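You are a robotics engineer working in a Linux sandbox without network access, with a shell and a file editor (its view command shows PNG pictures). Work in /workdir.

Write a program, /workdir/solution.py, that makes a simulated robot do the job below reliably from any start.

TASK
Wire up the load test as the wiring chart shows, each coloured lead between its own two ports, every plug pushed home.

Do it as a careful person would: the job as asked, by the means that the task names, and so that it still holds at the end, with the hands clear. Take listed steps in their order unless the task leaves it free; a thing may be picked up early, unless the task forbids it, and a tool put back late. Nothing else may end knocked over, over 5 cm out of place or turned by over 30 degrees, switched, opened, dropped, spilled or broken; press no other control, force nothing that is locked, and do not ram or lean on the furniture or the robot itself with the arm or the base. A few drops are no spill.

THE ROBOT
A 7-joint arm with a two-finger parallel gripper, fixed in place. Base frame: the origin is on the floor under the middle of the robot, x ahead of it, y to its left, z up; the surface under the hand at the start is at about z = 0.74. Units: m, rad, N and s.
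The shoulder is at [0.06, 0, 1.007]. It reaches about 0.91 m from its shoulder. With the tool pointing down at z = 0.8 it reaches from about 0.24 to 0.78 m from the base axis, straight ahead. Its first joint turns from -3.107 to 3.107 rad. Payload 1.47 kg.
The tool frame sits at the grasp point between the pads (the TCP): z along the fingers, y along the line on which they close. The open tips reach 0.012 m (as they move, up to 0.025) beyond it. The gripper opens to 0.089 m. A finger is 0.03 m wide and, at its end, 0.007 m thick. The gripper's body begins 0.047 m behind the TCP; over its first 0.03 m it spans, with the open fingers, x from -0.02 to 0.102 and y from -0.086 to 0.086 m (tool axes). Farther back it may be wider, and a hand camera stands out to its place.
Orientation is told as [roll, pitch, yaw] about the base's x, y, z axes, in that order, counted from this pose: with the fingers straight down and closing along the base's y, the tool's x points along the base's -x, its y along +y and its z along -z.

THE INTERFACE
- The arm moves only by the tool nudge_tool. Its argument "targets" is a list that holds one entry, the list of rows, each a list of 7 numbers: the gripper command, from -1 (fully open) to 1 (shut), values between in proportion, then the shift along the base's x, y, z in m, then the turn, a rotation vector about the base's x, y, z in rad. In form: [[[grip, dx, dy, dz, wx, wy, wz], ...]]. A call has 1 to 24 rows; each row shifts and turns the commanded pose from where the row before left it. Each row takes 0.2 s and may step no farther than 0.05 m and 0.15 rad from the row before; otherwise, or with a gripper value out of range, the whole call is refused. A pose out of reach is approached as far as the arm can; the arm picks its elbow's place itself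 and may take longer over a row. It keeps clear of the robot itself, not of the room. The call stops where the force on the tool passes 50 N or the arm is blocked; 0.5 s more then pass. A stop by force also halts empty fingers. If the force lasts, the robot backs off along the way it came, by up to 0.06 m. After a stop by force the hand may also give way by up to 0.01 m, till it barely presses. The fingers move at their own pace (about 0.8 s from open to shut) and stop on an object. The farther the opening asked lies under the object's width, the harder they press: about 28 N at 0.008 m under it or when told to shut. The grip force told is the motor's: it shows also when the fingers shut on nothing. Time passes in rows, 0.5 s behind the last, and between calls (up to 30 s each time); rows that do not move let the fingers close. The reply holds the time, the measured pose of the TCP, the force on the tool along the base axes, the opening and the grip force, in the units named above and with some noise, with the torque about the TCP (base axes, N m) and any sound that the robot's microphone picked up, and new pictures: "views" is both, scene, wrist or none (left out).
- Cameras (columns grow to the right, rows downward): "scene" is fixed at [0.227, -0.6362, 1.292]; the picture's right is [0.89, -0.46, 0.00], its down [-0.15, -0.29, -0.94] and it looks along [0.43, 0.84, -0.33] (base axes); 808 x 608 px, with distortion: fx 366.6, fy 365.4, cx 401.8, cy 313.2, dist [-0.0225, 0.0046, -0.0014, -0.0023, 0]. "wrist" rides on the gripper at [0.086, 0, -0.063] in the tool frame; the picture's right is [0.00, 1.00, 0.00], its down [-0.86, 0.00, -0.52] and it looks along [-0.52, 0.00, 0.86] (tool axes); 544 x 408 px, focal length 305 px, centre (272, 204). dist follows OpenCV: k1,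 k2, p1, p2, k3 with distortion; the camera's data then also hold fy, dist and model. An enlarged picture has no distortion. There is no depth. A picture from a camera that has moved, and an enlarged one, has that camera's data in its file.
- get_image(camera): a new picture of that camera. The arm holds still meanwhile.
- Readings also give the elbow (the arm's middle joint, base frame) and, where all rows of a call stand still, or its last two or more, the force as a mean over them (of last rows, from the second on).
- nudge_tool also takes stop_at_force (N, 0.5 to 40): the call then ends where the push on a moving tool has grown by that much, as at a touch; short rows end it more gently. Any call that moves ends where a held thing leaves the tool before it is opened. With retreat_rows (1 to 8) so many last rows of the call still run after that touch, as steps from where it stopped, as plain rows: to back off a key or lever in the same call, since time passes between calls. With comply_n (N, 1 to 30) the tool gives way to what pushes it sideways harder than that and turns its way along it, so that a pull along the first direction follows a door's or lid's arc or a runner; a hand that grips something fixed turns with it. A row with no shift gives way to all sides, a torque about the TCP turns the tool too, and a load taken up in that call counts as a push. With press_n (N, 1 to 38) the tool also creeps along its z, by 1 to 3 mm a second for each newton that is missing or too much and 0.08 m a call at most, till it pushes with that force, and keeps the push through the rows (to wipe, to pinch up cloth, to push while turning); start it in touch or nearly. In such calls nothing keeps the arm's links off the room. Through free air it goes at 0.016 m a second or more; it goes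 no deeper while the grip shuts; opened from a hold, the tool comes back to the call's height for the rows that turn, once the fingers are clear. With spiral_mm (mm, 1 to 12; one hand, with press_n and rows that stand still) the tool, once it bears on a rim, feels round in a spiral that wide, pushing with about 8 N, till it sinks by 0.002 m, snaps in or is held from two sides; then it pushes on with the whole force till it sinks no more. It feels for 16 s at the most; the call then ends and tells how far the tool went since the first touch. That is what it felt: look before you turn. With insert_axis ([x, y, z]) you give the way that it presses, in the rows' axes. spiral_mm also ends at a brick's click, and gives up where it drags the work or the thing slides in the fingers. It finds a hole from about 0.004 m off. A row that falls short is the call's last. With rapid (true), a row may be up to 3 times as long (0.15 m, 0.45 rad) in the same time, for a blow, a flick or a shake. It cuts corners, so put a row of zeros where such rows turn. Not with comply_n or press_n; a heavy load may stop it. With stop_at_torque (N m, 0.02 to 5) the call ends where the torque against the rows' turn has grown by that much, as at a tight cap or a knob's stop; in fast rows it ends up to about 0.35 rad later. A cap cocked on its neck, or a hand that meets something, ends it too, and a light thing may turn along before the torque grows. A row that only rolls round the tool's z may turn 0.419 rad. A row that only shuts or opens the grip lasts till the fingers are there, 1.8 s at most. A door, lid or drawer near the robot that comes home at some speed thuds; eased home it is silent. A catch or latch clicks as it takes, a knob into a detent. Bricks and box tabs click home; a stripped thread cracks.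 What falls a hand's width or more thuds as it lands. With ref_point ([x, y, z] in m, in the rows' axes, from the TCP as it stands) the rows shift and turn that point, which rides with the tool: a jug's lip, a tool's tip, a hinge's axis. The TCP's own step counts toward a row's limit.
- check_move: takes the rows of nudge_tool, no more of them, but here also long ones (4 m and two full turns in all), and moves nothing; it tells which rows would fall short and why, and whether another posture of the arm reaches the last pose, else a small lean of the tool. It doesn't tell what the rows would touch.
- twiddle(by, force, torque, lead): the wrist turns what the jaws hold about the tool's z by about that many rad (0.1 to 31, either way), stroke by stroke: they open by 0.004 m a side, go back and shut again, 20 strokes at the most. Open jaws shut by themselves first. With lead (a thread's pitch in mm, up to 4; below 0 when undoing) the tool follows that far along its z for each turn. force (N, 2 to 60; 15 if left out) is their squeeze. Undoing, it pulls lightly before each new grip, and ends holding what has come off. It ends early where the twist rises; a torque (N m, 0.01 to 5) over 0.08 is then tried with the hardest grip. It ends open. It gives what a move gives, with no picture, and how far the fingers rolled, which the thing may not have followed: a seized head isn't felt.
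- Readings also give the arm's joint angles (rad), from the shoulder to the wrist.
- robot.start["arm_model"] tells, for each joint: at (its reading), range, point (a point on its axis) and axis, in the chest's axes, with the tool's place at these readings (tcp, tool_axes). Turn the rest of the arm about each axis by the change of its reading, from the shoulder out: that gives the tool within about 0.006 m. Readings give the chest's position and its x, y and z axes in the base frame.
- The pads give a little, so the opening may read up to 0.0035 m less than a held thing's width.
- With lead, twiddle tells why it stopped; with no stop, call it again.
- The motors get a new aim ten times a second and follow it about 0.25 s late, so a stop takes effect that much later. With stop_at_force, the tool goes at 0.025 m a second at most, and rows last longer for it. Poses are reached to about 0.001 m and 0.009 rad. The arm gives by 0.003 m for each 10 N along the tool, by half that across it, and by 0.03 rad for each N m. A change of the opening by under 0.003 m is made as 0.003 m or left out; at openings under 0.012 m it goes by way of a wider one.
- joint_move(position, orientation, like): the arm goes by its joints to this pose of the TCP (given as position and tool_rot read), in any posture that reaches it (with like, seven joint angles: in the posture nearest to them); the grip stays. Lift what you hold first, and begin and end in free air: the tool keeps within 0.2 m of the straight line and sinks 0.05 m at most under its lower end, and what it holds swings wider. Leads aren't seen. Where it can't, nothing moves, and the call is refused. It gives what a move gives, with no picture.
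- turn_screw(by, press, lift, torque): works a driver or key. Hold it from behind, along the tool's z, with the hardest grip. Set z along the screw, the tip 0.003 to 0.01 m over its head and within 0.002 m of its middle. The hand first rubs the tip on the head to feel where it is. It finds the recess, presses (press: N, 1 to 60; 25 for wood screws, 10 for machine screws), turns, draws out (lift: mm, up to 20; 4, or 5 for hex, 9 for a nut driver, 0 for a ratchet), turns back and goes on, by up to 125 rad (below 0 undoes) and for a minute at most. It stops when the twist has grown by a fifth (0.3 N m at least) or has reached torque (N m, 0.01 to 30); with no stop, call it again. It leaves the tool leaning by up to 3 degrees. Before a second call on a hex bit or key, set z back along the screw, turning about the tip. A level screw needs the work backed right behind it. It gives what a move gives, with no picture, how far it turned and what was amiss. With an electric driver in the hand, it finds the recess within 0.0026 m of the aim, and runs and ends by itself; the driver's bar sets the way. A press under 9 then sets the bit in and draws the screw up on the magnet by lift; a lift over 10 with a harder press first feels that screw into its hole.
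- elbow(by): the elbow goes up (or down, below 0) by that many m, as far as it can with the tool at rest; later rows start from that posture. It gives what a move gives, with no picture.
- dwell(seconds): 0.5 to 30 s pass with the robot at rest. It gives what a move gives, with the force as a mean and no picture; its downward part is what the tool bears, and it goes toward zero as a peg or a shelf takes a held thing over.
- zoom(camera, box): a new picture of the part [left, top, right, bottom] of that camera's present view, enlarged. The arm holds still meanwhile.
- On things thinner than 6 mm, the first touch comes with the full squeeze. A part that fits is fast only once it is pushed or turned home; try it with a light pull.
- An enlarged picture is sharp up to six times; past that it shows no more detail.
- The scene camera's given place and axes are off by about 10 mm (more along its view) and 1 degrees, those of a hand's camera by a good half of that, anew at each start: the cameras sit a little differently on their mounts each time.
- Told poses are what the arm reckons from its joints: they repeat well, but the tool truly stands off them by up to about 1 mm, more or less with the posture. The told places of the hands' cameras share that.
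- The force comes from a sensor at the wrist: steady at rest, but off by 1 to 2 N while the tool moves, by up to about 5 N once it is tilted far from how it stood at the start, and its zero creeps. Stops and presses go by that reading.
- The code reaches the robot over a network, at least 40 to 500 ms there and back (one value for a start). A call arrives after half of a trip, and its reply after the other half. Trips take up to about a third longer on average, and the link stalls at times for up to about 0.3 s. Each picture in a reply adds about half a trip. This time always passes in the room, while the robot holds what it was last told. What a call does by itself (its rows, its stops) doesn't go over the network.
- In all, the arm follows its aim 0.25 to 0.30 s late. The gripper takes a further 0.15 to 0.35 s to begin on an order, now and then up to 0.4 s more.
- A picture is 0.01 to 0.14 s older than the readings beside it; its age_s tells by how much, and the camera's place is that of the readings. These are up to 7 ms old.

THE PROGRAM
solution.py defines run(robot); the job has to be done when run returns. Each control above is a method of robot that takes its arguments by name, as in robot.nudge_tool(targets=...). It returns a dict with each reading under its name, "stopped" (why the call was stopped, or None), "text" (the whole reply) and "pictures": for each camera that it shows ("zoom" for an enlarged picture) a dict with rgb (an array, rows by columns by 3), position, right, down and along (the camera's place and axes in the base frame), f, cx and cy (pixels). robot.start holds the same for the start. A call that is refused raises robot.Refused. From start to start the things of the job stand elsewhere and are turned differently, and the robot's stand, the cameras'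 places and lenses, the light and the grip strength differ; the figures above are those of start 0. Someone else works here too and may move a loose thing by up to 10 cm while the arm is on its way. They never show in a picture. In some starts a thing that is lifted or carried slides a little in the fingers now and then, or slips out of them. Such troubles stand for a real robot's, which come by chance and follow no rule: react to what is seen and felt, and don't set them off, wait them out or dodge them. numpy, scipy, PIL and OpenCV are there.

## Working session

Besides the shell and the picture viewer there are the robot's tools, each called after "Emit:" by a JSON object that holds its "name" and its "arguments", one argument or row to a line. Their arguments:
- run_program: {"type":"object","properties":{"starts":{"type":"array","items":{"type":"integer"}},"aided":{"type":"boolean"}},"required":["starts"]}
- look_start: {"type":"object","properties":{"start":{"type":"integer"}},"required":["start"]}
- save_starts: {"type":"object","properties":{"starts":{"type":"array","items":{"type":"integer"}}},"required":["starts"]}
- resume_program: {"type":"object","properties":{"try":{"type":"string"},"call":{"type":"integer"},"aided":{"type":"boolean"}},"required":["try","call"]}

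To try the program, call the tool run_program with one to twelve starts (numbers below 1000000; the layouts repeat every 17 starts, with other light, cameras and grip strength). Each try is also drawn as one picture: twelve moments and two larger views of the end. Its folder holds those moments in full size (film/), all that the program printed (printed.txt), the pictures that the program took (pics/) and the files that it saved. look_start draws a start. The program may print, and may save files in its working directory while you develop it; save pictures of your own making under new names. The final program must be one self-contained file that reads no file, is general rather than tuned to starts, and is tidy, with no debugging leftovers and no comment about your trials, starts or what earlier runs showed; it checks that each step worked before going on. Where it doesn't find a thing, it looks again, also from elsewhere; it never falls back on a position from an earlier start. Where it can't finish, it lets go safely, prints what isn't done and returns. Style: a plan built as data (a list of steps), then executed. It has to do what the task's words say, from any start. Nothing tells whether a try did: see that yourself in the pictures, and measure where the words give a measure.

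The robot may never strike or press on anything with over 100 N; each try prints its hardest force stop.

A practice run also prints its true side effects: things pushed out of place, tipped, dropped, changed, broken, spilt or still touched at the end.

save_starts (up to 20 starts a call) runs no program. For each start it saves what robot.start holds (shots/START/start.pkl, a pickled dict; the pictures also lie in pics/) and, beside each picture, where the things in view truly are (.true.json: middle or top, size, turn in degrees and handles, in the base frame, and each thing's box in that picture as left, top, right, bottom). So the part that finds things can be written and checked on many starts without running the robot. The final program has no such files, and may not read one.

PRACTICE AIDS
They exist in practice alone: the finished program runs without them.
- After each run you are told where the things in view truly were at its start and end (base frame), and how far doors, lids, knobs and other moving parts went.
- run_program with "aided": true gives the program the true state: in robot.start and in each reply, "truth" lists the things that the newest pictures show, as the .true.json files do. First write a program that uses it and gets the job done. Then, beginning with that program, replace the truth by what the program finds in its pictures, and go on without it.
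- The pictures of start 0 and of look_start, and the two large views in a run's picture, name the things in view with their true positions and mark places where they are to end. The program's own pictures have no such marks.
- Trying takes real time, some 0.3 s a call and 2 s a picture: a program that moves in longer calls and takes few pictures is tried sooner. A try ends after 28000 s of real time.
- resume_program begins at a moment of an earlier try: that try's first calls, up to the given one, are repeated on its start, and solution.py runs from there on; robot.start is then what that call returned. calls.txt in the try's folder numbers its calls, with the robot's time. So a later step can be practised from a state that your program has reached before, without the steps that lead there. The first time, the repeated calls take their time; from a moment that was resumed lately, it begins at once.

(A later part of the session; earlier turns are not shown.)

```bash
cd /workdir; python dev/rep.py -f $(ls runs | grep ^028) | cut -c1-260; grep -h 'passed its limit' runs/028*/out.txt | cut -c1-260
```

```text
== 028_start67 steps 15 shifts 1 SEATED 12 gaps [0.5, 0.5, 0.5, 0.0, 0.0, 1.0, 1.0, 0.0, 0.5, 0.5, 0.5, 1.5] real 2266
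blu11 #485 (556,68,0) y17 m0.04 dz-1.8 t8 o12.3 I2 [-2.3,2.0,0.6] 1.6 P-0.4,0.3,0.49 U fr17 F17 d5.2 r1.0 u-0.9 I2 [0.7,0.3,-0.5] -1.0 P-0.4,0.6,0.62 U fr0 F20 d0.5 r1.0 u-1.2 I2 [0.3,0.2,-0.2] -0.3 P-0.4,0.2,0.52 U fr0 F21 d1.2 r1.0 u1.7 I2 [-0.5,-2.8,-0.6] -
ora8  #599 (577,153,0) y7 m0.05 landed 36.0 dz-1.8 dz-1.8 t8 o12.3 I2 [-0.8,-0.8,-0.5] -0.5 P0.0,0.3,0.71 S fr3 F14 d20.2 r0.3 u-2.5 G0.5
red0  #725 (94,120,0) y-20 m0.05 dz-1.7 t8 o12.3 shift [0,133] -0 -> [10,109] 0 putdown the plug has moved in the jaws
red0  #835 (8,107,0) y4 m0.03 dz-1.9 t8 o12.9 shift [-0,133] 0 -> [-0,133] 0 putdown the plug has moved in the jaws
red0  #881  shift [0,133] -2 -> [0,103] 0 (4,0.02,0) dz-2.0 dz-3.2
== 028_start68 steps 14 shifts 2 SEATED 12 gaps [1.0, 1.0, 0.5, 1.0, 0.0, 1.0, 0.5, 0.5, 2.0, 0.5, 0.5, 0.5] real 1913
red0  #419 (212,63,0) y15 m0.04 landed 12.0 dz17.7 landed 24.0 dz2.3 dz2.3 t8 o12.5 I2 [2.1,0.4,0.0] -0.5 P-0.2,0.5,0.76 S fr3 F9 d16.8 r-0.1 u-0.4 G1.0
bla6  #610  shift [467,71] -32 -> [439,82] 0 (14,0.02,0) dz0.7 dz-0.8
ora8  #767  shift [643,101] -5 -> [578,101] 0 (89,0.014,0) dz0.9 dz-1.5
== 028_start71 steps 12 shifts 0 SEATED 12 gaps [1.5, 1.0, 2.0, 0.0, 0.5, 0.5, 0.0, 1.0, 2.5, 0.5, 1.0, 1.0] real 1795
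== 028_start72 steps 12 shifts 0 SEATED 12 gaps [2.0, 1.5, 0.5, 0.0, 0.5, 1.5, 0.5, 0.0, 1.0, 1.0, 0.5, 0.5] real 1930
gre4  #50 (225,73,0) y-21 m0.02 landed 12.0 dz1.1 dz1.1 t8 o12.5 I2 [0.6,0.2,1.3] 1.7 P0.2,0.0,0.70 S fr6 F19 d18.3 r-0.4 u-0.7 G0.0
== 028_start73 steps 13 shifts 1 SEATED 12 gaps [0.5, 1.5, 0.5, 0.5, 0.0, 0.5, 0.0, 0.0, 1.0, 1.0, 1.0, 1.0] real 2142
yel1  #736  shift [-4,158] 72 -> [-4,188] 0 (4,0.02,0) dz0.1 dz-1.8
== 028_start74 steps 15 shifts 3 SEATED 12 gaps [2.0, 0.5, 0.5, 1.0, 0.5, 1.0, 0.0, 1.0, 2.0, 1.0, 1.5, 1.0] real 2254
blu9  #363  shift [484,148] 47 -> [484,118] 0 (5,0.02,1) dz2.6 dz1.1
bla6  #648  shift [583,22] 44 -> [559,82] -17 (74,0.014,9) dz-0.3 dz-2.1
bla3  #816  shift [547,84] 42 -> [572,144] -17 (49,0.014,0) dz-0.1 dz-2.3
== 028_start76 steps 15 shifts 3 SEATED 12 gaps [0.5, 0.5, 0.5, 1.0, 0.5, -2.0, 0.0, 1.0, 2.0, 2.0, 0.5, 1.0] real 2236
bla3  #678  shift [397,76] -21 -> [438,76] 0 (5,0.02,3) dz0.1 dz-2.0
bla3  #715  shift [418,76] -15 -> [448,76] 0 (4,0.02,3) dz0.0 dz-2.0
bla3  #752 (447,75,0) y-23 m0.03 landed 12.0 dz0.1 dz0.1 t8 o12.5 I2 [-0.6,0.4,-0.2] -0.1 P-0.2,0.0,0.72 S fr4 F11 d17.0 r-0.1 u-0.3 G1.0
ora8  #815  shift [646,133] -38 -> [586,158] -17 (41,0.014,0) dz-0.2 dz-2.5
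== 028_start77 steps 27 shifts 8 SEATED 12 gaps [0.5, 1.0, 1.0, 0.5, 0.0, 1.0, 0.5, 1.0, 0.5, 1.5, 0.5, 0.5] real 3826
red2  #669  shift [244,105] -40 -> [264,154] -34 (24,0.02,48) dz4.3 dz5.3
red2  #704  shift TUG shift [54,205] -> [-28,132] 313 dz0.2 dz-1.9 the lead lies where the hand cannot take it
red2  #742  shift TUG shift [98,205] -> [58,235] 213 dz0.2 dz-2.2
red2  #778  shift [215,117] -40 -> [231,155] -34 (24,0.02,74) dz6.1 shift TUG shift [103,218] -> [26,270] 187 dz0.4 dz-2.0 something is under the fingers
red2  #825 (168,138,0) y-28 m0.10 landed 12.0 dz7.6 landed 24.0 dz7.7 landed 36.0 dz6.7 dz5.9 something is under the fingers
red2  #878 (172,137,0) y-33 m0.12 landed 12.0 dz8.0 dz6.5 landed 24.0 dz7.9 landed 36.0 dz8.0 dz6.5 something is under the fingers
gre7  #931  shift [250,77] -54 -> [320,148] -34 (15,0.02,12) dz0.4 dz-0.7
red2  #967  shift [212,139] -46 -> [274,77] 0 (14,0.02,44) landed 34.7 dz5.7 dz-2.5
red2  #1003 (202,133,0) y-38 m0.03 landed 36.0 dz3.2 landed 24.0 dz8.0 landed 12.0 dz6.4 dz5.1 dz5.2 something is under the fingers
red2  #1056 (201,134,0) y-39 m0.04 landed 36.0 dz2.7 the plug is not in the jaws
gre7  #1095 (286,173,0) y-102 m0.13 landed 12.0 dz0.4 dz0.4 t8 o12.3 shift [404,131] 0 -> [404,131] 0 putdown dz16.3 the plug has moved in the jaws
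red2  #1206  shift TUG shift [253,166] -> [199,262] 109 dz4.0 dz2.8
red2  #1242 (250,114,0) y11 m0.17 landed 12.0 dz3.0 dz3.0 t8 o12.9 shift [167,128] 1 -> [153,128] 0 (109,0.014,59) dz8.7 the lead did not follow
red2  #1288  the plug is not where it was seen
red2  #1321  shift [172,142] 29 -> [147,82] 0 (15,0.02,17) dz4.1 dz2.4
red2  #1357 (148,126,5) y40 m0.12 landed 24.0 dz-2.2 dz-2.2 t16 o12.3 I2 [6.0,0.8,1.9] 1.3 P-0.1,-0.2,0.65 U fr2 F42 d17.5 r-0.2 u-2.5 S fr0 F10 d19.2 r0.3 u1.2 G1.0
== 028_start78 steps 21 shifts 7 SEATED 12 gaps [1.0, 1.0, 0.5, 0.0, 1.0, 1.0, 1.5, 1.5, 1.5, 0.5, 1.0, 1.0] real 2941
blu11 #746  shift [375,61] -36 -> [430,116] 17 (4,0.02,21) dz37.3 shift TUG shift [347,157] -> [339,267] 132 dz2.7 dz7.2 something is under the fingers
blu11 #792  shift [373,61] -32 -> [428,115] 17 (24,0.02,22) dz5.2 dz8.2
blu11 #829  shift TUG shift [356,107] -> [332,214] 88 dz0.6 dz0.6
blu11 #866 (368,60,3) y-14 m0.13 dz0.3 t10 o12.2 shift [367,61] -14 -> [423,117] -17 (88,0.014,5) the lead did not follow
blu11 #910  shift [442,127] -72 -> [349,89] 17 (5,0.02,5) dz2.9 dz1.2
blu11 #949 (360,76,0) y6 m0.05 landed 24.0 dz27.7 landed 12.0 dz28.6 landed 36.0 dz28.9 dz9.4 dz10.3 something is under the fingers
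blu11 #999  shift [369,61] -1 -> [415,107] 17 (24,0.02,2) landed 10.0 dz0.5 dz-1.1
blu11 #1037  shift TUG shift [460,145] -> [444,254] 52 dz0.4 dz-1.8
blu11 #1074  shift [434,120] -37 -> [406,108] 17 (4,0.02,0) dz0.2 dz-1.7
== 028_start79 steps 14 shifts 1 SEATED 12 gaps [1.5, 1.0, 0.5, 0.0, 0.5, 1.5, 1.5, 0.0, 2.0, 1.0, 0.5, 0.5] real 2148
bla3  #296  the arm cannot take the plug from where it lies
bla6  #701  shift [501,63] -7 -> [561,88] -17 (5,0.02,0) dz0.2 dz-2.0
bla6  #738 (561,87,0) y-38 m0.10 landed 12.0 dz0.2 dz0.2 t8 o12.6 I2 [-0.3,0.4,1.0] 1.6 P-0.3,-0.2,0.75 S fr3 F10 d16.5 r0.4 u-1.2 G1.5
== 028_start81 steps 15 shifts 3 SEATED 12 gaps [1.0, 1.5, 2.0, 0.0, 0.5, 1.0, 1.0, 0.5, 0.5, 1.5, 0.5, 0.5] real 2071
ora8  #669  shift [626,170] -33 -> [587,154] 0 (81,0.014,0) dz0.3 dz-1.7
yel5  #768  shift [10,75] 71 -> [-28,91] 0 (81,0.014,0) dz0.3 dz-0.8
yel5  #805  shift [-5,94] -12 -> [-33,83] 0 (41,0.014,1) dz0.4 dz-2.0
== 028_start82 steps 13 shifts 1 SEATED 12 gaps [0.5, 1.5, 0.5, 1.5, 1.5, 0.5, 1.0, 1.5, 1.0, 0.0, 1.0, 1.0] real 2037
ora8  #738  shift [669,148] 18 -> [691,126] 0 (4,0.02,0) dz0.6 dz-1.2
   [973] t=1751.5 nudge [0. 0. 0.]  -> [0.1709, 0.5447, 0.7772] [0.016, -0.048, -0.022] F[-1.9, 0.0, 5.6] o0.0111 g0.0 q7=-1.737 ez=1.2328 stopped in row 1: the force on the tool passed its limit at 50 N (the readings are from after the stop); the commanded po
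```

```bash
cd /workdir && ls && cat dev/build.sh && wc -l dev/p*.py && diff -rq dev dev_028 | head
```

```text
__pycache__
dev
dev_009
dev_012
dev_016
dev_025
dev_028
pics
runs
sheet.py
shots
solution.py
start0
v
cd /workdir/dev; for f in p[0-9]_*.py; do cat $f; echo; echo; done | cat -s > ../solution.py; [ "$1" = final ] || cat harness.py hooks.py >> ../solution.py; python -m py_compile ../solution.py && wc -l ../solution.py
  136 dev/p1_base.py
  181 dev/p2_hand.py
   63 dev/p3_row.py
   76 dev/p4_cal.py
  223 dev/p5_see.py
  199 dev/p6_scene.py
  396 dev/p7_job.py
  141 dev/p8_plan.py
   10 dev/pics.py
 1425 total
Only in dev: build.sh
Only in dev: cal006.pkl
Only in dev: e40.py
Only in dev: e41.py
Only in dev: e42.py
Only in dev: e43.py
Only in dev: ed.py
Only in dev: harness.py
Only in dev: hues.pkl
Only in dev: lib.py
```

```bash
cd /workdir && bash dev/build.sh final && sed -n 1,480p solution.py
```

```text
1359 ../solution.py
"""Wires up the load test: reads the chart, then plugs each lead into its two ports."""
import itertools
from contextlib import suppress
from dataclasses import dataclass

import cv2
import numpy as np
from scipy import ndimage
from scipy.optimize import least_squares
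from scipy.sparse.csgraph import dijkstra
from scipy.spatial.transform import Rotation

UP = np.array([0.0, 0.0, 1.0])
BENCH_Z = 0.74
SHOULDER = np.array([0.06, 0.0, 1.007])

# The instruments' ports from left to right: instrument, label, ring colour, metres along the row.
PORTS = [
    ("ammeter", "10 A", "red", 0.0), ("ammeter", "COM", "black", 0.050),
    ("supply", "+", "red", 0.145), ("supply", "-", "black", 0.190), ("supply", "EARTH", "green", 0.235),
    ("adapter", "IN +", "red", 0.321), ("adapter", "IN -", "black", 0.363), ("adapter", "EARTH", "green", 0.405),
    ("adapter", "OUT +", "red", 0.447), ("adapter", "OUT -", "black", 0.489),
    ("load", "+", "red", 0.615), ("load", "-", "black", 0.665),
]
PORT_ALONG = np.array([port[3] for port in PORTS])
PORT_HEIGHT = 0.047

class Trouble(Exception):
    """A step did not work."""

def unit(vector):
    return vector / np.linalg.norm(vector)

def heading(angle):
    return np.array([np.cos(angle), np.sin(angle), 0.0])

def wrap(angle):
    return (angle + np.pi) % (2 * np.pi) - np.pi

def turn(vector):
    return Rotation.from_rotvec(vector).as_matrix()

def tool_axes(yaw, tilt=0.0, lean=0.0):
    """Fingers down and tilted towards `yaw`, the camera behind them; `lean` rolls the hand about that heading."""
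    return turn(UP * yaw) @ turn([lean, 0, 0]) @ turn([0, -tilt, 0]) @ np.diag([-1.0, 1.0, -1.0])

def azimuth(point):
    return np.arctan2(point[1] - SHOULDER[1], point[0] - SHOULDER[0])

class View:
    """A picture of the hand camera, with the camera's place put right by `mount` (shift, then turn)."""

    def __init__(self, picture, mount):
        self.rgb = picture["rgb"].astype(np.float32)
        self.free = np.ones(self.rgb.shape[:2], np.float32)
        self.f = picture["f"]
        self.centre = np.array([picture["cx"], picture["cy"]]) - 0.5
        self.told_place = np.array(picture["position"], float)
        self.told_axes = np.stack([picture["right"], picture["down"], picture["along"]], axis=1)
        self.remount(mount)

    def remount(self, mount):
        self.place = self.told_place + self.told_axes @ mount[:3]
        self.axes = self.told_axes @ turn(mount[3:])

    def project(self, points):
        local = (np.asarray(points) - self.place) @ self.axes
        return self.centre + self.f * local[..., :2] / np.maximum(local[..., 2:], 1e-4)

    def shows(self, points, margin=0):
        pixels = self.project(points)
        return np.all((pixels >= margin) & (pixels <= np.array(self.rgb.shape[1::-1]) - 1 - margin), axis=-1)

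    def on_plane(self, pixels, point, normal=UP):
        flat = (np.asarray(pixels, float) - self.centre) / self.f
        rays = np.concatenate([flat, np.ones_like(flat[..., :1])], axis=-1) @ self.axes.T
        return self.place + rays * (((point - self.place) @ normal) / (rays @ normal))[..., None]

    def hide(self, outline):
        cv2.fillPoly(self.free, [self.project(outline).round().astype(np.int32)], 0.0)

    def sample(self, points, image=None):
        pixels = self.project(points).astype(np.float32)
        return cv2.remap(self.rgb if image is None else image, pixels[..., 0], pixels[..., 1], cv2.INTER_LINEAR)

def grid(origin, across, down, columns, rows):
    return origin + columns[None, :, None] * across + rows[:, None, None] * down

def blur(image, sigma):
    return cv2.GaussianBlur(image, (0, 0), sigma)

def peak(score):
    """The place (column, row) of the highest score, to a fraction of a cell, and that score."""
    row, column = np.unravel_index(np.argmax(score), score.shape)
    place = np.array([column, row], float)
    if 0 < row < score.shape[0] - 1 and 0 < column < score.shape[1] - 1:
        for axis, (a, b, c) in enumerate((score[row, column - 1:column + 2], score[row - 1:row + 2, column])):
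            place[axis] += 0.5 * (a - c) / min(a - 2 * b + c, -1e-9)
    return place, float(score[row, column])

@dataclass
class Row:
    """The instruments' common front: the first port's place and the heading into the panels."""
    origin: np.ndarray
    yaw: float

    @property
    def inward(self):
        return heading(self.yaw)

    @property
    def right(self):
        return heading(self.yaw - np.pi / 2)

    def point(self, along, out=0.0, up=0.0):
        return self.origin + np.multiply.outer(along, self.right) - out * self.inward + up * UP

    def along(self, points):
        return (points - self.origin) @ self.right

    def out(self, points):
        return (self.origin - points) @ self.inward

CAMERA_PLACE = np.array([0.086, 0.0, -0.064])
CAMERA_AXES = np.array([[0.0, 1.0, 0.0], [-0.856, 0.0, -0.517], [-0.517, 0.0, 0.856]]).T
PICTURE_MIDDLE = np.array([272, 204])
FOCAL_LENGTH = 305
FULL_OPENING = 0.089
FINGER_OUTLINE = np.array([[0.015, -0.002, 0.027], [0.015, 0.009, 0.027], [0.015, 0.015, 0.012], [0.015, 0.035, -0.03],
                           [0.0, 0.03, -0.05], [0.0, -0.02, -0.05], [-0.015, -0.002, -0.01], [-0.015, -0.002, 0.027]])
WRIST_SWING = np.radians(15)
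SNAG = 7.0

@dataclass
class Pose:
    """A pose of the tool."""
    place: np.ndarray
    axes: np.ndarray

    def shifted(self, shift):
        return Pose(self.place + shift, self.axes)

    def point(self, local):
        return self.place + local @ self.axes.T

    def at_height(self, z):
        return self.shifted(UP * (z - self.place[2]))

    def near(self, other, distance):
        return np.linalg.norm(self.place - other.place) < distance and (self.axes * other.axes).sum() > 2.995

    @property
    def twist(self):
        """How far the tool's heading is turned from the direction in which the arm points."""
        return wrap(np.arctan2(-self.axes[1, 0], -self.axes[0, 0]) - azimuth(self.place))

    @property
    def slack(self):
        """How much farther the arm could stretch."""
        flange = self.place - 0.247 * self.axes[:, 2] - SHOULDER
        return 0.657 - np.hypot(np.hypot(*(flange @ self.axes[:, :2])) - 0.076, flange @ self.axes[:, 2])

def within_reach(pose):
    while pose.slack < 0.02:
        pose = pose.shifted(-0.01 * heading(azimuth(pose.place)))
    return pose

def looking_at(target, distance, axes):
    return Pose(target - axes @ (CAMERA_PLACE + distance * CAMERA_AXES[:, 2]), axes)

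class Hand:
    """The robot's controls, in terms of poses and views."""

    def __init__(self, robot):
        self.robot = robot
        self.grip = -1.0
        self.mount = np.zeros(6)
        self.note(robot.start)
        self.idle_force = self.force

    def note(self, reply):
        self.reply = reply
        self.pose = Pose(np.array(reply["position"], float),
                         Rotation.from_euler("xyz", reply["tool_rot"]).as_matrix() @ tool_axes(0.0))
        self.force = np.array(reply.get("mean force", reply["contact_force"]), float)
        self.heard = str(reply.get("heard", ""))
        self.opening = reply["opening"]
        self.side = 1 if reply["joint angles"][6] > 0 else -1
        self.flipped = abs(wrap(reply["joint angles"][0] - azimuth(self.pose.place))) > np.pi / 2
        return reply["stopped"]

    def rows(self, poses, step, swing=0.12):
        rows, last = [], self.pose
        for pose in poses:
            shift = pose.place - last.place
            spin = Rotation.from_matrix(pose.axes @ last.axes.T).as_rotvec()
            if count := int(np.ceil(max(np.linalg.norm(shift) / step, np.linalg.norm(spin) / swing) - 1e-6)):
                rows += [[self.grip] + (np.concatenate([shift, spin]) / count).tolist()] * count
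            last = pose
        return rows

    def send(self, rows, **options):
        """Runs rows and returns why they were stopped, or None."""
        for first in range(0, len(rows), 24):
            if stopped := self.note(self.robot.nudge_tool(targets=[rows[first:first + 24]], **options)):
                return stopped
        return None

    def move(self, *poses, step=0.04, **options):
        return self.send(self.rows(poses, step), **options)

    def creep(self, *poses, step=0.005):
        """Moves slowly and stops where something holds the hand back."""
        return self.move(*poses, step=step, stop_at_force=SNAG)

    def nudge(self, *shifts):
        """Shifts the commanded pose, which under load lies ahead of the measured one."""
        return self.send([[self.grip, *map(float, shift), 0.0, 0.0, 0.0] for shift in shifts])

    def rest(self, rows=1):
        self.nudge(*np.zeros((rows, 3)))

    def aim_jaws(self, opening):
        self.grip = float(np.clip(1 - 2 * opening / FULL_OPENING, -1, 1))

    def set_jaws(self, opening):
        self.aim_jaws(opening)
        self.rest()

    def rise(self, z):
        """Takes the empty hand up gently. A cord that has caught on a finger is given slack, so that it drops off."""
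        for _ in range(6):
            pull = (self.force - self.idle_force) * [1, 1, 0]
            if np.linalg.norm(pull) > 1.5:
                self.creep(self.pose.shifted(0.025 * unit(pull)))
            elif self.pose.place[2] < z - 0.005:
                self.creep(self.pose.at_height(z))

    def reaches(self, poses):
        return "would fall short" not in self.robot.check_move(targets=[self.rows(poses, 4.0, 3.2)])

    def take_posture(self, side, near):
        """Goes high over the bench and there turns the last joint to this side, with the elbow up."""
        if self.reply["stopped"]:
            self.rise(0.97)
        for floor, aside in ((0.97, 0.0), (1.02, 0.15), (1.05, -0.15), (1.08, 0.3), (1.11, -0.3)):
            bearing = float(azimuth(near) + aside)
            self.move(self.pose.at_height(max(self.pose.place[2], floor)))
            with suppress(self.robot.Refused):
                self.note(self.robot.joint_move(position=(SHOULDER + 0.36 * heading(bearing)).tolist(),
                                                orientation=[0.0, -0.15, bearing + side * 0.45],
                                                like=[bearing, -0.3, 0.0, 2.2, 0.0, 1.0, side * 2.7]))
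                return

    def go(self, pose, floor):
        start, end = (stop.at_height(max(stop.place[2], floor)) for stop in (self.pose, pose))
        swing = pose.twist - start.twist
        turned = Pose(start.place, turn(UP * swing / 2) @ start.axes) if abs(swing) > 2.4 else start
        self.move(start, turned, end, pose)
        return self.pose.near(pose, 0.01)

    def travel(self, pose, then=(), floor=0.0):
        """Takes the empty hand to a pose, not below `floor`; tells if it is there and can go on to `then`."""
        excess = {side: max(-side * stop.twist for stop in (pose, *then)) for side in (-1, 1)}
        best, other = sorted(excess, key=excess.get)
        if (self.side == best or excess[self.side] < WRIST_SWING) and not self.flipped:
            if self.reply["elbow"][2] < 1.08:
                self.note(self.robot.elbow(by=0.25))
            if self.go(pose, floor) and (not then or not self.flipped and self.reaches(then)):
                return True
        for side in [best, other] if then and excess[other] < 2 * WRIST_SWING else [best]:
            self.take_posture(side, pose.place)
            if self.go(pose, floor) and (not then or self.reaches(then)):
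                return True
        return False

    def settle(self):
        self.note(self.robot.dwell(seconds=0.5))

    def view(self, picture):
        view = View(picture, self.mount)
        finger = FINGER_OUTLINE + [0.0, self.opening / 2, -0.012 * (self.opening / FULL_OPENING) ** 3]
        for side in (-1, 1):
            view.hide(self.pose.point(finger * [1, side, 1]))
        return view

    def look(self):
        self.settle()
        self.idle_force = self.force
        return self.view(self.robot.get_image(camera="wrist")["pictures"]["wrist"])

    def zoom(self, point, times):
        self.settle()
        ahead = (point - self.pose.point(CAMERA_PLACE)) @ self.pose.axes @ CAMERA_AXES - self.mount[:3]
        half = PICTURE_MIDDLE / times
        middle = np.clip(PICTURE_MIDDLE + FOCAL_LENGTH * ahead[:2] / ahead[2], half, 2 * PICTURE_MIDDLE - half)
        box = np.concatenate([middle - half, middle + half]).round().astype(int).tolist()
        return self.view(self.robot.zoom(camera="wrist", box=box)["pictures"]["zoom"])

def coloured_rings(view):
    """Small red or green spots on a dark ground, as (colour, place at the height of the ports)."""
    rgb = blur(view.rgb, 1.0)
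    rgb = rgb * np.median(rgb) / np.median(rgb.reshape(-1, 3), axis=0)
    red, green, blue = np.moveaxis(rgb, -1, 0)
    bright = rgb.max(axis=-1)
    circle = np.stack([np.cos(np.arange(16) * np.pi / 8), np.sin(np.arange(16) * np.pi / 8)], axis=1)
    spots = []
    for colour, excess, least in (("red", red - np.maximum(green, blue), 0.22),
                                  ("green", green - np.maximum(red, blue), 0.12)):
        _, _, stats, middles = cv2.connectedComponentsWithStats((excess > least * (bright + 25)).astype(np.uint8))
        for (_, _, width, height, area), middle in zip(stats[1:], middles[1:]):
            place = view.on_plane(middle, UP * (BENCH_Z + PORT_HEIGHT))
            depth = (place - view.place) @ view.axes[:, 2]
            if not 0.1 < depth < 1.1 or area < 5:
                continue
            size = 0.015 * view.f / depth
            around = ndimage.map_coordinates(bright, (middle + 1.1 * size * circle).T[::-1], order=1, mode="nearest")
            if 0.35 * size < max(width, height) < 1.6 * size and np.median(around) < 0.8 * np.median(bright):
                spots.append((colour, place))
    return spots

def match_row(spots):
    """The row that most of the spots agree with, and how many of its coloured ports were seen."""
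    wanted = [(port[2], port[3]) for port in PORTS if port[2] != "black"]
    if len(spots) < 2:
        return None, 0
    places = np.array([place for _, place in spots])
    alike = np.array([[colour == seen for seen, _ in spots] for colour, _ in wanted])
    alongs = np.array([along for _, along in wanted])
    best = (0.0, None, 0)
    for a, b in itertools.combinations(range(len(wanted)), 2):
        for i, j in itertools.product(np.flatnonzero(alike[a]), np.flatnonzero(alike[b])):
            span = places[j] - places[i]
            if abs(np.linalg.norm(span) / (alongs[b] - alongs[a]) - 1) > 0.08:
                continue
            middle = (places[i] + places[j]) / 2 - unit(span) * (alongs[a] + alongs[b]) / 2
            row = Row(middle, np.arctan2(span[1], span[0]) + np.pi / 2)
            gaps = np.linalg.norm(row.point(alongs)[:, None] - places, axis=-1)
            gaps = np.where(alike, gaps, 1.0).min(axis=1)
            score = np.maximum(0, 1 - (gaps / 0.03) ** 2).sum()
            if score > best[0] and row.out(SHOULDER) > 0.3:
                best = (score, row, int((gaps < 0.025).sum()))
    return best[1:]

def find_row(hand):
    """Looks round until the whole row of ports has been seen."""
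    spots, row, count = [], None, 0
    for radius, height in ((0.30, 1.08), (0.36, 1.02)):
        for bearing in np.radians([20, 55, -15, 90, -50]):
            place = SHOULDER + radius * heading(bearing - hand.side * 0.26)
            hand.travel(Pose(place, tool_axes(bearing, 0.6)).at_height(height))
            spots += coloured_rings(hand.look())
            row, count = match_row(spots)
            if count == 7:
                return row
    if count < 5:
        raise Trouble("the instruments were not found")
    return row

RING_RADII = (0.0028, 0.009)

def find_ring(view, row, guess, search, half_width=0.012):
    """The pixel of the middle of the port's two white rings within `search` of the guess, and the match."""
    cell = 0.00025
    steps = np.arange(-int((search + 0.012) / cell), int((search + 0.012) / cell) + 1) * cell
    patch = view.sample(grid(guess, row.right, -UP, steps, steps)).min(axis=-1)
    inner = np.arange(-48, 49) * cell
    radius = np.hypot(inner[:, None], inner)
    width = np.hypot(0.0004, 1.0 * np.linalg.norm(guess - view.place) / view.f)
    rings = sum(np.exp(-0.5 * ((radius - ring) / width) ** 2) for ring in RING_RADII).astype(np.float32)
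    cut = 48 - round(half_width / cell)
    patch, rings = patch[:, cut:patch.shape[1] - cut], rings[:, cut:97 - cut]
    (column, line), match = peak(cv2.matchTemplate(patch, rings, cv2.TM_CCOEFF_NORMED))
    found = guess + (steps[48] + column * cell) * row.right - (steps[48] + line * cell) * UP
    return view.project(found), match

def fit_row(views, sightings, row, mount):
    """The row and the camera's mount that explain the sightings (view, port, pixel), and each one's miss in mm."""
    def misses(x):
        ports = Row(x[6:9], x[9]).point(PORT_ALONG)
        for view in views:
            view.remount(x[:6])
        return np.array([(view.project(ports[port]) - pixel) * np.linalg.norm(ports[port] - view.place) / view.f
                         for view, port, pixel in sightings]) * 1000

    def residuals(x):
        return np.concatenate([misses(x).ravel(), x[:3] / 0.03, x[3:6] / 0.05])

    x = least_squares(residuals, np.r_[mount, row.origin, row.yaw], loss="soft_l1", f_scale=0.4, x_scale=0.001).x
    return Row(x[6:9], x[9]), x[:6], np.linalg.norm(misses(x), axis=1)

def solve_row(views, row, mount):
    """Fits first to the coloured spots, then to the white rings; gives the row, the mount and the good sightings."""
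    ports = row.point(PORT_ALONG)
    sightings = [(view, port, view.project(place))
                 for view in views for colour, place in coloured_rings(view) for port in range(len(PORTS))
                 if PORTS[port][2] == colour and np.linalg.norm(place - ports[port]) < 0.05]
    for search in (0.005, 0.002, None):
        if len(sightings) < 10:
            return row, mount, 0
        row, mount, misses = fit_row(views, sightings, row, mount)
        if search is None:
            return row, mount, int((misses < 1.5).sum())
        sightings = []
        for view, (port, place) in itertools.product(views, enumerate(row.point(PORT_ALONG))):
            if view.shows(place, 12) and np.linalg.norm(place - view.place) < 0.45:
                pixel, match = find_ring(view, row, place, search)
                if match > 0.55:
                    sightings.append((view, port, pixel))

def calibrate(hand, row):
    """Views the ports from several sides to learn where the row stands and how the camera sits."""
    def stations(distance):
        left = [(0.08, -5, 12, 0), (0.12, -5, 40, -22), (0.22, -28, 18, 22)]
        right = [(0.45, 28, 18, -22), (0.55, 5, 40, 22), (0.58, 5, 12, 0)]
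        for along, yaw, tilt, lean in (left + right)[::-hand.side]:
            axes = tool_axes(row.yaw + np.radians(yaw), np.radians(tilt), np.radians(lean))
            yield looking_at(row.point(along), distance, axes)

    views = []
    for distance in (0.24, 0.28):
        for pose in list(stations(distance)):
            if hand.travel(pose):
                views.append(hand.look())
        found, mount, good = solve_row(views, row, hand.mount)
        if good >= 22 and len(views) >= 5:
            hand.mount = mount
            return found
    raise Trouble("the ports could not be measured")

LEAD_HUES = {"red": 3, "orange": 27, "yellow": 49, "green": 133, "blue": 221}
COLOURS = [*LEAD_HUES, "black"]

class Patch:
    """A view's colours at a grid of points: how far something covers the plain ground there, and in which colour."""

    def __init__(self, view, points, cell, valid=True):
        self.eye, self.points, self.cell = view.place, points, cell
        self.valid = valid & (view.sample(points, view.free) > 0.99)
        rgb = view.sample(points, blur(view.rgb, 0.6))
        glare = np.clip((rgb[..., :1] - 242) / 10, 0, 1)
        rgb /= np.median(rgb[self.valid], axis=0) + 1 if self.valid.any() else 255
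        rgb[~self.valid] = 1.0
        low = rgb.min(axis=-1)
        size = int(0.026 / cell) | 1
        ground = blur(cv2.morphologyEx(blur(low, 0.001 / cell), cv2.MORPH_CLOSE, np.ones((size, size))), 0.003 / cell)
        self.cover = np.clip((0.8 - low / np.maximum(ground + 0.01, rgb.max(axis=-1))) / 0.45, 0, 1) * self.valid
        smooth = blur(rgb, 0.0007 / cell)
        hue = cv2.cvtColor(smooth, cv2.COLOR_RGB2HSV)[..., :1] - 8 * glare  # Overexposed orange looks yellower.
        nearest = np.abs((hue - list(LEAD_HUES.values()) + 180) % 360 - 180).argmin(axis=-1)
        least = np.minimum(0.15 * (ground - smooth.min(axis=-1)), 0.2 * smooth.max(axis=-1))
        grey = np.ptp(smooth, axis=-1) < 0.05 + least
        self.colour = np.where(grey, COLOURS.index("black"), nearest)

    def cells(self, points):
        """The columns and lines of a level patch at which its eye sees these points."""
        origin = self.points[0, 0]
        steps = np.stack([self.points[0, 1] - origin, self.points[1, 0] - origin], axis=1) / self.cell ** 2
        rays = points - self.eye
        return (self.eye + rays * (origin[2] - self.eye[2]) / rays[..., 2:] - origin) @ steps

    def share(self, colour):
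        return self.cover * (self.colour == COLOURS.index(colour))

CHART_BEHIND = 0.22

def chart_lines(view, row):
    """The colours of the lines that leave the chart's ports, from left to right, or None."""
    cell = 0.001
    patch = Patch(view, grid(row.point(0.0, -CHART_BEHIND), row.right, UP,
                             np.arange(0.08, 0.61, cell), np.arange(0.19, 0.28, cell)), cell)
    shares = np.stack([ndimage.uniform_filter(patch.share(colour), (7, 3)) for colour in COLOURS], axis=-1)
    readings = []
    for line in shares:
        runs, count = ndimage.label(line.sum(axis=-1) > 0.3)
        colours = tuple(COLOURS[line[runs == run + 1].sum(axis=0).argmax()] for run in range(count))
        if count == len(PORTS) and all(colours.count(colour) == 2 for colour in COLOURS):
            readings.append(colours)
    best = max(readings, key=readings.count, default=None)
    return best if readings.count(best) >= 4 else None
```

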